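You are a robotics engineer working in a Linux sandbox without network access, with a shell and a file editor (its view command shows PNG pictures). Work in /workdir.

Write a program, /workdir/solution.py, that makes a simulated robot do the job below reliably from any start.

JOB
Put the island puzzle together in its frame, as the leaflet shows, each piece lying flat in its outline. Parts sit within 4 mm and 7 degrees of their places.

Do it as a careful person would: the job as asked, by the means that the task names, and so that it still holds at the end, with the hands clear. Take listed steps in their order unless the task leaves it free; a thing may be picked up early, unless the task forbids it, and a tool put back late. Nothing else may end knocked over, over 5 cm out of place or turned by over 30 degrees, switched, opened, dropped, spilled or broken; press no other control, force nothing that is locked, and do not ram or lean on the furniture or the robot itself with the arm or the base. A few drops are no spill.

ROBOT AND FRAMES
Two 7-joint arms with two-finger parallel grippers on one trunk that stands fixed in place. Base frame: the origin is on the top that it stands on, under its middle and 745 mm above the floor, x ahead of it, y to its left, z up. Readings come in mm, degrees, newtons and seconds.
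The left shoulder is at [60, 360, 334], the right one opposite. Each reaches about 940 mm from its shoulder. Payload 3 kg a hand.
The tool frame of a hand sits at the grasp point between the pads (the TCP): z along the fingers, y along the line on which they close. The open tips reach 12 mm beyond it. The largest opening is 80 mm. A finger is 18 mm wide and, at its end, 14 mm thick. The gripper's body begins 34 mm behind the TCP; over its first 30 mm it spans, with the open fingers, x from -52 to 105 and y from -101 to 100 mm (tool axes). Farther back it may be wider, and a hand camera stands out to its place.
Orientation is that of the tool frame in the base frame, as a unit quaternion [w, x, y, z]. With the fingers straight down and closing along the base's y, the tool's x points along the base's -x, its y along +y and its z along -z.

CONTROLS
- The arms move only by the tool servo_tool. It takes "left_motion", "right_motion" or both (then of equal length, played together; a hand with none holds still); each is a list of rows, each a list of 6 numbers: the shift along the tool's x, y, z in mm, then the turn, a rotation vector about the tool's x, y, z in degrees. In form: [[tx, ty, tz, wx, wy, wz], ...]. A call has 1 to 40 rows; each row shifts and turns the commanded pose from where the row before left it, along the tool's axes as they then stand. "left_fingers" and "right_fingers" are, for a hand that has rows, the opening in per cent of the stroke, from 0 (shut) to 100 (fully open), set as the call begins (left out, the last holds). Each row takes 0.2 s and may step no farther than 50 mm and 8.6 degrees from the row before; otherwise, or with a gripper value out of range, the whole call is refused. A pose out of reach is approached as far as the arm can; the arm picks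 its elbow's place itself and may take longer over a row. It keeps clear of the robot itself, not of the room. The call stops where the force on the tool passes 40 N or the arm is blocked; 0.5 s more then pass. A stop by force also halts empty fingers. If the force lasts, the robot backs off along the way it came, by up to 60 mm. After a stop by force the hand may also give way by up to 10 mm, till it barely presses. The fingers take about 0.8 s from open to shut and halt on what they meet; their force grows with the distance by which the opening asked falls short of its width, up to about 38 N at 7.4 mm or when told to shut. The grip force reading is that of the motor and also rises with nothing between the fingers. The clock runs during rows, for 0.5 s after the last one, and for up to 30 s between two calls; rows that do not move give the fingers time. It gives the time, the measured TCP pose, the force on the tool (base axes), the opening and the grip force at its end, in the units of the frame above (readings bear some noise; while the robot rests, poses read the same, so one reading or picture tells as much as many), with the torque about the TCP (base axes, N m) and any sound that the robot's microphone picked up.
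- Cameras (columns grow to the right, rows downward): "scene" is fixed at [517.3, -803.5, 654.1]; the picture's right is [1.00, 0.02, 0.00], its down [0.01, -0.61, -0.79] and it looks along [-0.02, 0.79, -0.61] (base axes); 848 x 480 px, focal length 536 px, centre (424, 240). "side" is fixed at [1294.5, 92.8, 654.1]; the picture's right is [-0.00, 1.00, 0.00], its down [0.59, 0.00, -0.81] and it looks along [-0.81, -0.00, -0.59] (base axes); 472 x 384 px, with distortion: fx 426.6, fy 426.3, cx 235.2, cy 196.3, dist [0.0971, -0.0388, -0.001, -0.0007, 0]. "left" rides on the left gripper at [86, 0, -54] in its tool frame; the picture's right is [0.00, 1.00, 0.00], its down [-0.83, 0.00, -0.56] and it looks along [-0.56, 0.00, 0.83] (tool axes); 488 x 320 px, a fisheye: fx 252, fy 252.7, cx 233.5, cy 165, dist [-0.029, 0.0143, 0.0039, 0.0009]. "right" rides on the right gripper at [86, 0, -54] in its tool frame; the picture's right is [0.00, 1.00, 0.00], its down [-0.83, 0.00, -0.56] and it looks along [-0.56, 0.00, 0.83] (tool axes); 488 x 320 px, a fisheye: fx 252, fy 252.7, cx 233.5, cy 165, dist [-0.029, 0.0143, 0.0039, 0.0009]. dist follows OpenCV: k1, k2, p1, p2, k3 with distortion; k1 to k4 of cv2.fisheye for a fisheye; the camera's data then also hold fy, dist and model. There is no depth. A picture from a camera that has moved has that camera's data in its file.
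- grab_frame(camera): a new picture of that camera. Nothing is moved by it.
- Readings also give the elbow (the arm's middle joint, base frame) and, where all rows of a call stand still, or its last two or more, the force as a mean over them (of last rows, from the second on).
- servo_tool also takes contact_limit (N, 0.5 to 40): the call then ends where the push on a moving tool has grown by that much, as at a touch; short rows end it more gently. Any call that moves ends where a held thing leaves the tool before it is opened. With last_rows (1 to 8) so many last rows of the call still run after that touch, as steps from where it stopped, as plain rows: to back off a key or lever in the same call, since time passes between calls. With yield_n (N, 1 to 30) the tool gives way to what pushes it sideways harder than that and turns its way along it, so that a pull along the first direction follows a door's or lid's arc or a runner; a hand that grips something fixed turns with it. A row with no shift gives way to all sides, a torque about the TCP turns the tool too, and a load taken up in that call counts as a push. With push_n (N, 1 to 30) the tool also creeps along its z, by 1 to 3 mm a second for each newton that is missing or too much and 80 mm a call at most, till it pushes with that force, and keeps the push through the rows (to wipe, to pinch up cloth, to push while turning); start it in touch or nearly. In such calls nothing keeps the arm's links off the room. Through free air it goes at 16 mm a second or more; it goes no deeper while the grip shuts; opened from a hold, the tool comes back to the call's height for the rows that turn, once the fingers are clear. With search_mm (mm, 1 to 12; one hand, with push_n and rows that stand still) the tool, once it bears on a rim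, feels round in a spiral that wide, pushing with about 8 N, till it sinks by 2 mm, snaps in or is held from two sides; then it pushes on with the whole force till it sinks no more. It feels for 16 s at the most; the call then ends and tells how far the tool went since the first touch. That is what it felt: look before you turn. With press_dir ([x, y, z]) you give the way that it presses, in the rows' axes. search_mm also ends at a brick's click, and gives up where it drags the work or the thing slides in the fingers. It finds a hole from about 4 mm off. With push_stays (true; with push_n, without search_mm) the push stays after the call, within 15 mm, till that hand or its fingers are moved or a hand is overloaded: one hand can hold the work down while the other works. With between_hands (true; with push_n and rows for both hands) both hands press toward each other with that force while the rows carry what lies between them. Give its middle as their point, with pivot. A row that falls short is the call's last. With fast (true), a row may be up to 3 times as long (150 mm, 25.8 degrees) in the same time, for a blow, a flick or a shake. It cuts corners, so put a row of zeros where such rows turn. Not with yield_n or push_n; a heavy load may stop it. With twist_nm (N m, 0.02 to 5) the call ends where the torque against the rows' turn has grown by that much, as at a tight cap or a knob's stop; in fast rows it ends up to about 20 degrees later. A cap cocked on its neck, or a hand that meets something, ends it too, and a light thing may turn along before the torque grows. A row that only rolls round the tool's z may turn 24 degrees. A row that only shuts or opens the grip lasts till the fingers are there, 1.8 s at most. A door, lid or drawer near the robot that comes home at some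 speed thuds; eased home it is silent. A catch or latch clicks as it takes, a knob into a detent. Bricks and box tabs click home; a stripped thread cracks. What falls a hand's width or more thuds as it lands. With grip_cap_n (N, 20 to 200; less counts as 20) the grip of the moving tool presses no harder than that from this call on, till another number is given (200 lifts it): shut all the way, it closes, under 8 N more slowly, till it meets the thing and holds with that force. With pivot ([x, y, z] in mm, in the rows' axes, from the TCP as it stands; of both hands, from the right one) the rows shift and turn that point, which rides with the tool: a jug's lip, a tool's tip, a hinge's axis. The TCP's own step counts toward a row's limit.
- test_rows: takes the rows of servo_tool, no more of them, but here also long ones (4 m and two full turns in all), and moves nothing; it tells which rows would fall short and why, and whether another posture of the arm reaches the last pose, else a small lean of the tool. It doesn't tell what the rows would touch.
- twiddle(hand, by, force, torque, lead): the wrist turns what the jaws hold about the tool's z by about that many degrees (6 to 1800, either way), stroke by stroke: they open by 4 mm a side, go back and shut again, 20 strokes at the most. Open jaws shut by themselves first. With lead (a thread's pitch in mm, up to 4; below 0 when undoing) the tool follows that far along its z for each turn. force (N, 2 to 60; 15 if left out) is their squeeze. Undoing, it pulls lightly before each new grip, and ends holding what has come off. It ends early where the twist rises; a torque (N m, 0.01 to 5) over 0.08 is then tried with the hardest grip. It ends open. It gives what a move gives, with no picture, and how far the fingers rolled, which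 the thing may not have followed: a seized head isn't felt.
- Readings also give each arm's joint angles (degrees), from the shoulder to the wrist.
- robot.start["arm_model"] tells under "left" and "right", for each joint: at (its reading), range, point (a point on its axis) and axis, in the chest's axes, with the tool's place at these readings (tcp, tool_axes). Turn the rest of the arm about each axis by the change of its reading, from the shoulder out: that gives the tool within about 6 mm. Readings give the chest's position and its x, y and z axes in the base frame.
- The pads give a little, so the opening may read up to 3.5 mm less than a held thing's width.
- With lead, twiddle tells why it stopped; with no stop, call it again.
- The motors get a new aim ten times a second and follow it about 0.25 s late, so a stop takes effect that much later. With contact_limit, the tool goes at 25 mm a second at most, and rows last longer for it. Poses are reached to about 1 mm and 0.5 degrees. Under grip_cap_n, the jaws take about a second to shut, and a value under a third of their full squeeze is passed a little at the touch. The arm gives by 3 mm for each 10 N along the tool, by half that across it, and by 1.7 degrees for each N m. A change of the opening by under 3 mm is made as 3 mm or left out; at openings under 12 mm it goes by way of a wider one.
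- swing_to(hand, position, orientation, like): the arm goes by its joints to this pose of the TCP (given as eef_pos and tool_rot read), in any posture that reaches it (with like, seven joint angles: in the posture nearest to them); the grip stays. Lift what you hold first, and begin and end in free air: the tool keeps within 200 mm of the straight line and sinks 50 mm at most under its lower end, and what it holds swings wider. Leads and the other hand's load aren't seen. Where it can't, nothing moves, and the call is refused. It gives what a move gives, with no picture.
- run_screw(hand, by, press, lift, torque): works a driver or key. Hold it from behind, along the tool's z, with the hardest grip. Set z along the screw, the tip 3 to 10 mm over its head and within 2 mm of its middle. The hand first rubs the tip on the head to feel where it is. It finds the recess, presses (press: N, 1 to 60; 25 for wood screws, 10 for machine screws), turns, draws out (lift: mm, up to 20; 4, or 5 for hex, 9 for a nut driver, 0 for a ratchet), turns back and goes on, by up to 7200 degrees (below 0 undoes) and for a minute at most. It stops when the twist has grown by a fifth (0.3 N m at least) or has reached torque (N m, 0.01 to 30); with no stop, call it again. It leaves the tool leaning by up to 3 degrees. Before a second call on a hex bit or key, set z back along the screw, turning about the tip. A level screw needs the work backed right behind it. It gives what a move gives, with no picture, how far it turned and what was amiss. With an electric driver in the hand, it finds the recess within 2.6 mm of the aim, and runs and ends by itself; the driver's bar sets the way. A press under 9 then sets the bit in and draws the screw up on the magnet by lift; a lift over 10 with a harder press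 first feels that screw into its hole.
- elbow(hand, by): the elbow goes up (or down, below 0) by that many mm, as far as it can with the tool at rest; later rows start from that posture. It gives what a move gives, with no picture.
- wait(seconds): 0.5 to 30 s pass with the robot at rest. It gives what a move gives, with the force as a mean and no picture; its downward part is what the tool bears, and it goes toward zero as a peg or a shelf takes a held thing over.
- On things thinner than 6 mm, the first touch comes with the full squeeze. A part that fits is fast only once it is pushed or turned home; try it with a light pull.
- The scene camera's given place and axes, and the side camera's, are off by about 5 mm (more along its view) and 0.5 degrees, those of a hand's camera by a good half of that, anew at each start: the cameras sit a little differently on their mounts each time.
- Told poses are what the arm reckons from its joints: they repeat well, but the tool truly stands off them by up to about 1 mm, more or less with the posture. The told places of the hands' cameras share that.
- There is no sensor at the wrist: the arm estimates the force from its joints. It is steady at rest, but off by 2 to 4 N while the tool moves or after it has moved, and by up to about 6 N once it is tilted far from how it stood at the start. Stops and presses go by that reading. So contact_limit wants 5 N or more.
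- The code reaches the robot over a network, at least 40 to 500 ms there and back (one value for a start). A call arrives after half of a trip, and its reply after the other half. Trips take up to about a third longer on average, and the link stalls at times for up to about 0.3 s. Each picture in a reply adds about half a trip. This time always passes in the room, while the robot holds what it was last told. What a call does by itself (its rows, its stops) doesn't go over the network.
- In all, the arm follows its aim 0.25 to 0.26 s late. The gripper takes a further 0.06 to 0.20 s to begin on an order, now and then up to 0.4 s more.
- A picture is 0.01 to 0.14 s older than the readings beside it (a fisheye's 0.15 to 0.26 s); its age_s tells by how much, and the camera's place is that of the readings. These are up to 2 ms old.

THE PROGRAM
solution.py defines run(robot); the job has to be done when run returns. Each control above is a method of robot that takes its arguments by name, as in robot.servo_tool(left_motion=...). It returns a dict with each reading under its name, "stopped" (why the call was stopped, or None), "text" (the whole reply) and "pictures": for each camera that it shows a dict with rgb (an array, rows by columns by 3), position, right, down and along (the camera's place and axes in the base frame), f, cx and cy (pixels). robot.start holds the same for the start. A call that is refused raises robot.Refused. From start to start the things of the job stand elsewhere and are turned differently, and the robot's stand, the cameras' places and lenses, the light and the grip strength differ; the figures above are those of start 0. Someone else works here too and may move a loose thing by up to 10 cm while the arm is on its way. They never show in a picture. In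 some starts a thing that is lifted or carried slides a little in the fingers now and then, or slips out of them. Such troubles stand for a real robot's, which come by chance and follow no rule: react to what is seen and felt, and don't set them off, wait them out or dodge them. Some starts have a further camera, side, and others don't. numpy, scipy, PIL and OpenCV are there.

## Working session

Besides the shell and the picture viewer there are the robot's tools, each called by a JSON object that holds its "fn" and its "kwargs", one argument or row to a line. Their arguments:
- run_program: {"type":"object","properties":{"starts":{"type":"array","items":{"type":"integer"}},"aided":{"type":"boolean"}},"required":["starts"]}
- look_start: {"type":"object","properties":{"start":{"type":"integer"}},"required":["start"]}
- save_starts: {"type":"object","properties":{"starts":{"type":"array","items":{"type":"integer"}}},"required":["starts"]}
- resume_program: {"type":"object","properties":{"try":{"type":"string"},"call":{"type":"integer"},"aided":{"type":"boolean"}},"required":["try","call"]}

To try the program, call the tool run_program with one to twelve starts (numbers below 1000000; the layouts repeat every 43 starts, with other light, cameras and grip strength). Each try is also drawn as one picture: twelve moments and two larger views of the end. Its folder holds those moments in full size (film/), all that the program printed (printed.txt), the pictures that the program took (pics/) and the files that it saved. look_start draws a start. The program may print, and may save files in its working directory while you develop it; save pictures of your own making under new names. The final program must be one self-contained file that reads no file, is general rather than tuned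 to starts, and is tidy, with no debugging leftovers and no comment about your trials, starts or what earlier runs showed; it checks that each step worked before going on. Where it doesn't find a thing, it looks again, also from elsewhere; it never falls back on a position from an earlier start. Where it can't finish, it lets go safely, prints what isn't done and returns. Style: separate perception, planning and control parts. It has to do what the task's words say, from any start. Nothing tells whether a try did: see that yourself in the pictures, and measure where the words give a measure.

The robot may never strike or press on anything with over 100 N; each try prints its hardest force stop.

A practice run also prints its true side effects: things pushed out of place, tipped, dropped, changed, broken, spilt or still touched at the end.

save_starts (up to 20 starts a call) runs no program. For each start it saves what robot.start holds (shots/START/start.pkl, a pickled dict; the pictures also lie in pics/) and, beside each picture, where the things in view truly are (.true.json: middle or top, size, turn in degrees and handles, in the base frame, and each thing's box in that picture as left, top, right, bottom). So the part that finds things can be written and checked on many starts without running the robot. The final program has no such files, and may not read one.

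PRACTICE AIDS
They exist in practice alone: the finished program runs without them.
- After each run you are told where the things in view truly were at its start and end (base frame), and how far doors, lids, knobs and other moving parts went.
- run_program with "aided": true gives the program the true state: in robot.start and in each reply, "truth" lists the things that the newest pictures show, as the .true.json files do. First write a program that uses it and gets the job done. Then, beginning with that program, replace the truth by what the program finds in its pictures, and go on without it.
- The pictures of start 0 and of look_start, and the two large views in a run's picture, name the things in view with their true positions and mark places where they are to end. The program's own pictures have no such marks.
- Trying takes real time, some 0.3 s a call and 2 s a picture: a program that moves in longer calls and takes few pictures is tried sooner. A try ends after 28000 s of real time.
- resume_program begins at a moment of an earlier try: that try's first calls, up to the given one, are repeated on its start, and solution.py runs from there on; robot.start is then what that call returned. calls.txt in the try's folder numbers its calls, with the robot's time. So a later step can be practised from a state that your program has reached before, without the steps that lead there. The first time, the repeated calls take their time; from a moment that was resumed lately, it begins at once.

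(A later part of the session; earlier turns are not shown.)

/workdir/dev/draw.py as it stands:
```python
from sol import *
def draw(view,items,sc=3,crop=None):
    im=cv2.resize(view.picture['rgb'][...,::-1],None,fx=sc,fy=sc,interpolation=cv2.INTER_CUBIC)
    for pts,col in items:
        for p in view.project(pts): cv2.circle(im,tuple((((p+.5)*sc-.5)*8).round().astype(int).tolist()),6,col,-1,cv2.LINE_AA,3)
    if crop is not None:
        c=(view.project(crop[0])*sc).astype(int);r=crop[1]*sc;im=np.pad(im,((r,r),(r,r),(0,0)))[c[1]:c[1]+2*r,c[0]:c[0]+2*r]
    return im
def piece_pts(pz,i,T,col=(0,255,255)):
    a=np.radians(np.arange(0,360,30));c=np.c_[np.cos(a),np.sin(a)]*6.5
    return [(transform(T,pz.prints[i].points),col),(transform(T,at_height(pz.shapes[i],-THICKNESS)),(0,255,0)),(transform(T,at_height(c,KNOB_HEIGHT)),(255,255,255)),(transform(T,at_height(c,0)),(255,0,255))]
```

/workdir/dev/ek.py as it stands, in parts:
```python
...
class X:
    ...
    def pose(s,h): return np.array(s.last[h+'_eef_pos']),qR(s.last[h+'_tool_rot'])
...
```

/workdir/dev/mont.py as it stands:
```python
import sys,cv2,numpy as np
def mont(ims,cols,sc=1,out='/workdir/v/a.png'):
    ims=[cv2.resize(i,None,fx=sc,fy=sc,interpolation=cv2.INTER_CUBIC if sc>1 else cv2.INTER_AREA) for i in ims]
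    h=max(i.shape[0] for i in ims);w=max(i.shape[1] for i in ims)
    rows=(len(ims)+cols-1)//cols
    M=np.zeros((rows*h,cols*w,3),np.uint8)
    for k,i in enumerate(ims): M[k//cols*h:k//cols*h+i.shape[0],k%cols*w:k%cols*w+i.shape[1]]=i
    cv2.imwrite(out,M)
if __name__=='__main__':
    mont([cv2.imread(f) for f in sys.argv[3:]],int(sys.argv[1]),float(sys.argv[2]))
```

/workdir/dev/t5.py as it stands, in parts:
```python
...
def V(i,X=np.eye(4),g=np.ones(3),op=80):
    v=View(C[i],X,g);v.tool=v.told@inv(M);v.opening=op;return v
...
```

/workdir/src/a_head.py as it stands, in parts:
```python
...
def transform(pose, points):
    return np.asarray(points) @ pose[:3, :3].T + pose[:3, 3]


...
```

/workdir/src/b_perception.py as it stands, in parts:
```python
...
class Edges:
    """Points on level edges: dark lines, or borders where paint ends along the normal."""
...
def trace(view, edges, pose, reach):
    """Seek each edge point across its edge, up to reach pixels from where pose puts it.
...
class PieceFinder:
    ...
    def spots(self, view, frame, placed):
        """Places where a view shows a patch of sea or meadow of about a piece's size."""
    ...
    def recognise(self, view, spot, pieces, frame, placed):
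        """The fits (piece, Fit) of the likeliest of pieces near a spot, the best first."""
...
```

View /workdir/v/a.png

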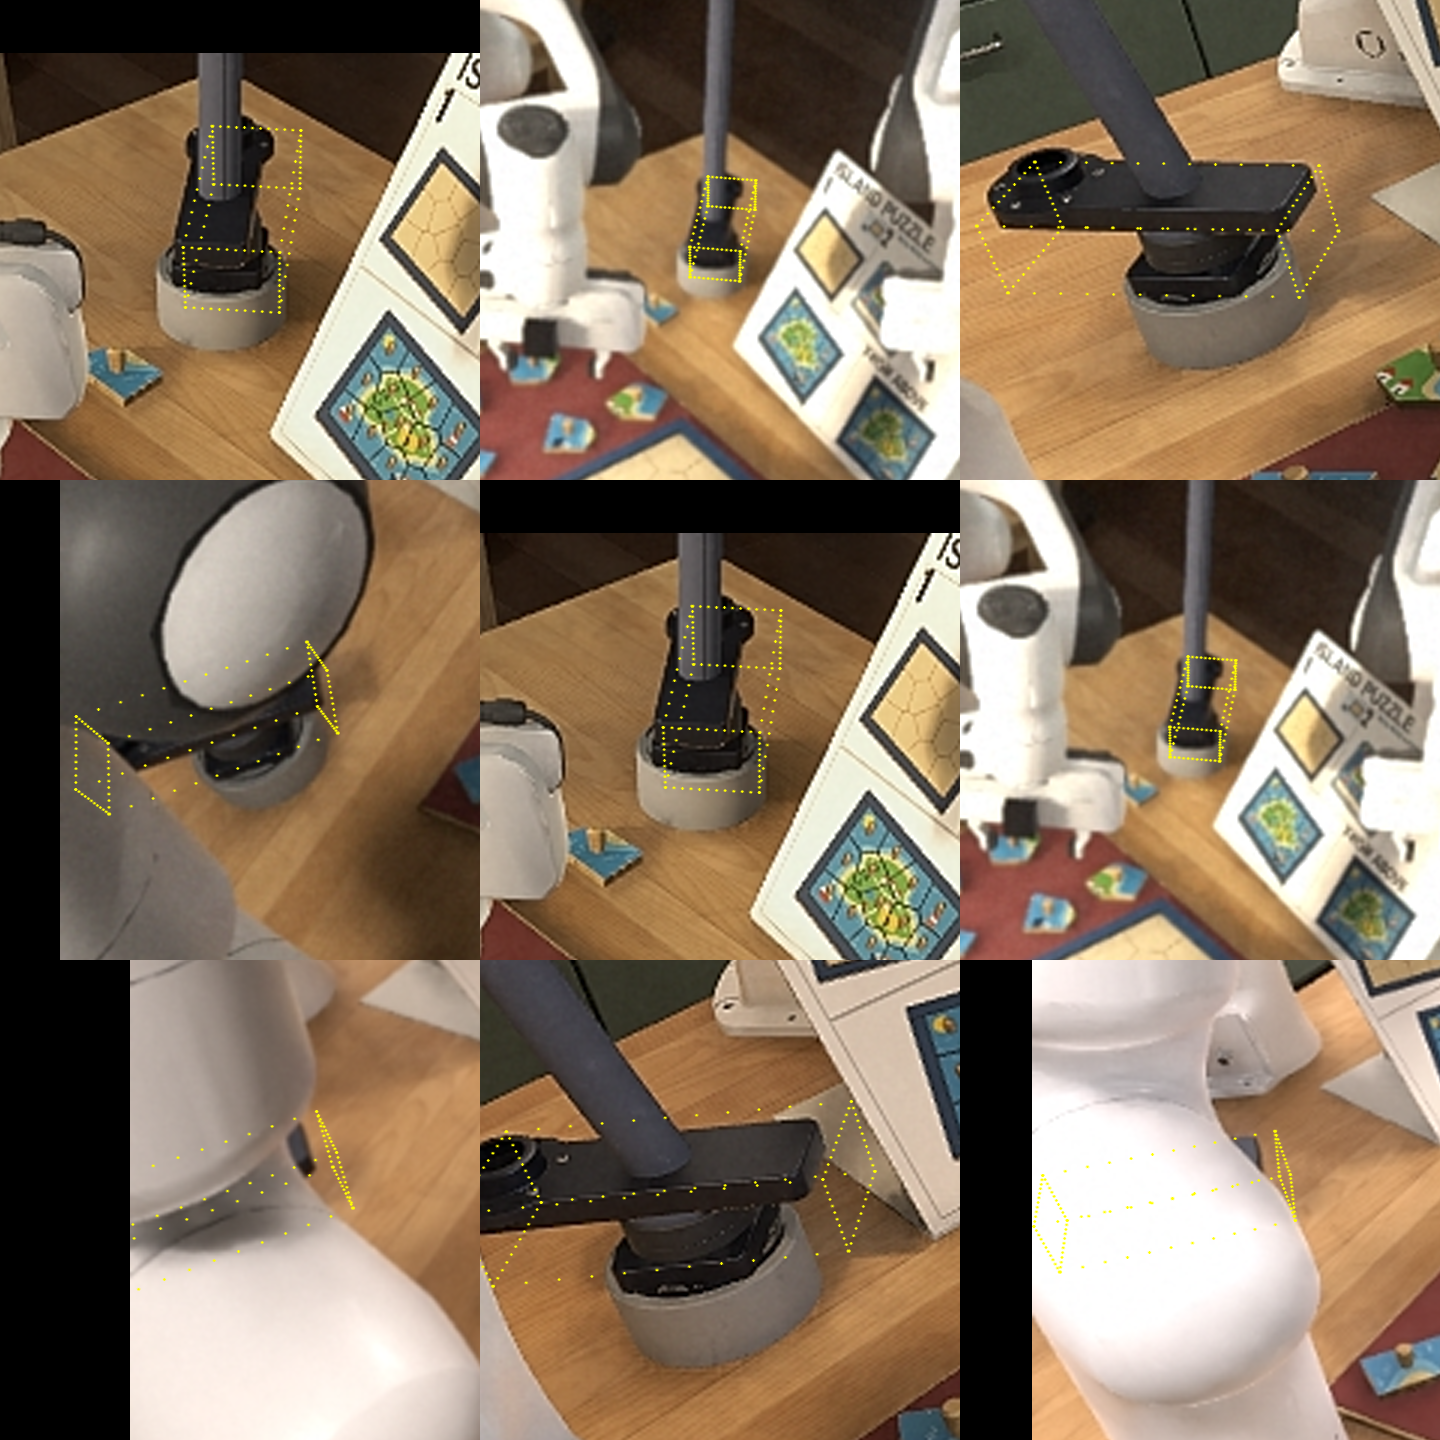

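```bash
cd /workdir/dev && export OMP_NUM_THREADS=1 OPENBLAS_NUM_THREADS=1 && cat > t6.py <<'E'
import io,contextlib
with contextlib.redirect_stdout(io.StringIO()): exec(open('t5.py').read())
np.set_printoptions(precision=1,linewidth=200)
ims=[]
for i in (7,8,9):
    v=V(i,X,g)
    for sp in PF.spots(v,F,{}):
        p,k=PF.recognise(v,sp,pz.pieces,F,{})[0]
        if norm(k.pose[:3,3]-v.eye)>200: continue
        eye=transform(inv(k.pose),v.eye);a=np.arctan2(eye[1],eye[0])+np.radians(np.arange(0,360,20));n=np.c_[np.cos(a),np.sin(a),0*a]
        far=(n*(eye-6*n)).sum(1)<0;P=6*n;P[:,2]=20*far
        e=Edges(P,-n,np.zeros(len(n),bool));_,_,o,sc=trace(v,e,k.pose,4);print(i,p,round(np.degrees(np.arctan2(norm(eye[:2]),eye[2]))),6-o/sc)
        ims.append(draw(v,[(transform(k.pose,P),(255,255,255))],6,(k.pose[:3,3]+[0,0,10],35)))
mont(ims,4)
E
python t6.py
```

```text
7 4 35 [5.5 5.5 5.6 5.5 5.4 6.2 5.7 5.3 5.  5.1 5.4 nan 5.6 6.  5.5 5.3 5.4 5.5]
7 8 34 [5.3 5.4 5.5 5.4 5.6 6.3 5.7 5.3 5.1 6.3 5.4 4.5 6.6 7.  5.2 5.1 5.2 5.2]
8 4 46 [5.4 5.3 5.3 5.2 5.2 5.6 4.9 4.6 4.6 4.5 4.5 4.7 5.  5.4 5.3 5.2 5.3 5.4]
8 8 45 [5.5 5.5 5.5 5.5 5.5 5.3 4.6 4.2 4.3 4.3 4.4 4.4 4.9 5.7 5.4 5.3 5.3 5.2]
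9 7 14 [nan nan nan nan nan nan nan nan nan nan nan nan nan nan nan nan nan nan]
9 4 55 [4.8 5.  5.1 5.2 5.5 nan nan nan nan nan nan nan nan nan 5.1 4.9 5.  4.9]
9 8 54 [5.9 5.5 5.5 5.3 5.4 nan nan nan nan nan nan nan nan nan 5.4 5.3 5.4 5.8]Traceback (most recent call last):
  File "/workdir/dev/t6.py", line 14, in <module>
    mont(ims,4)
    ~~~~^^^^^^^
  File "/workdir/dev/mont.py", line 3, in mont
    ims=[cv2.resize(i,None,fx=sc,fy=sc,interpolation=cv2.INTER_CUBIC if sc>1 else cv2.INTER_AREA) for i in ims]
         ~~~~~~~~~~^^^^^^^^^^^^^^^^^^^^^^^^^^^^^^^^^^^^^^^^^^^^^^^^^^^^^^^^^^^^^^^^^^^^^^^^^^^^^^
cv2.error: OpenCV(4.12.0) /io/opencv/modules/imgproc/src/resize.cpp:4208: error: (-215:Assertion failed) !ssize.empty() in function 'resize'
```

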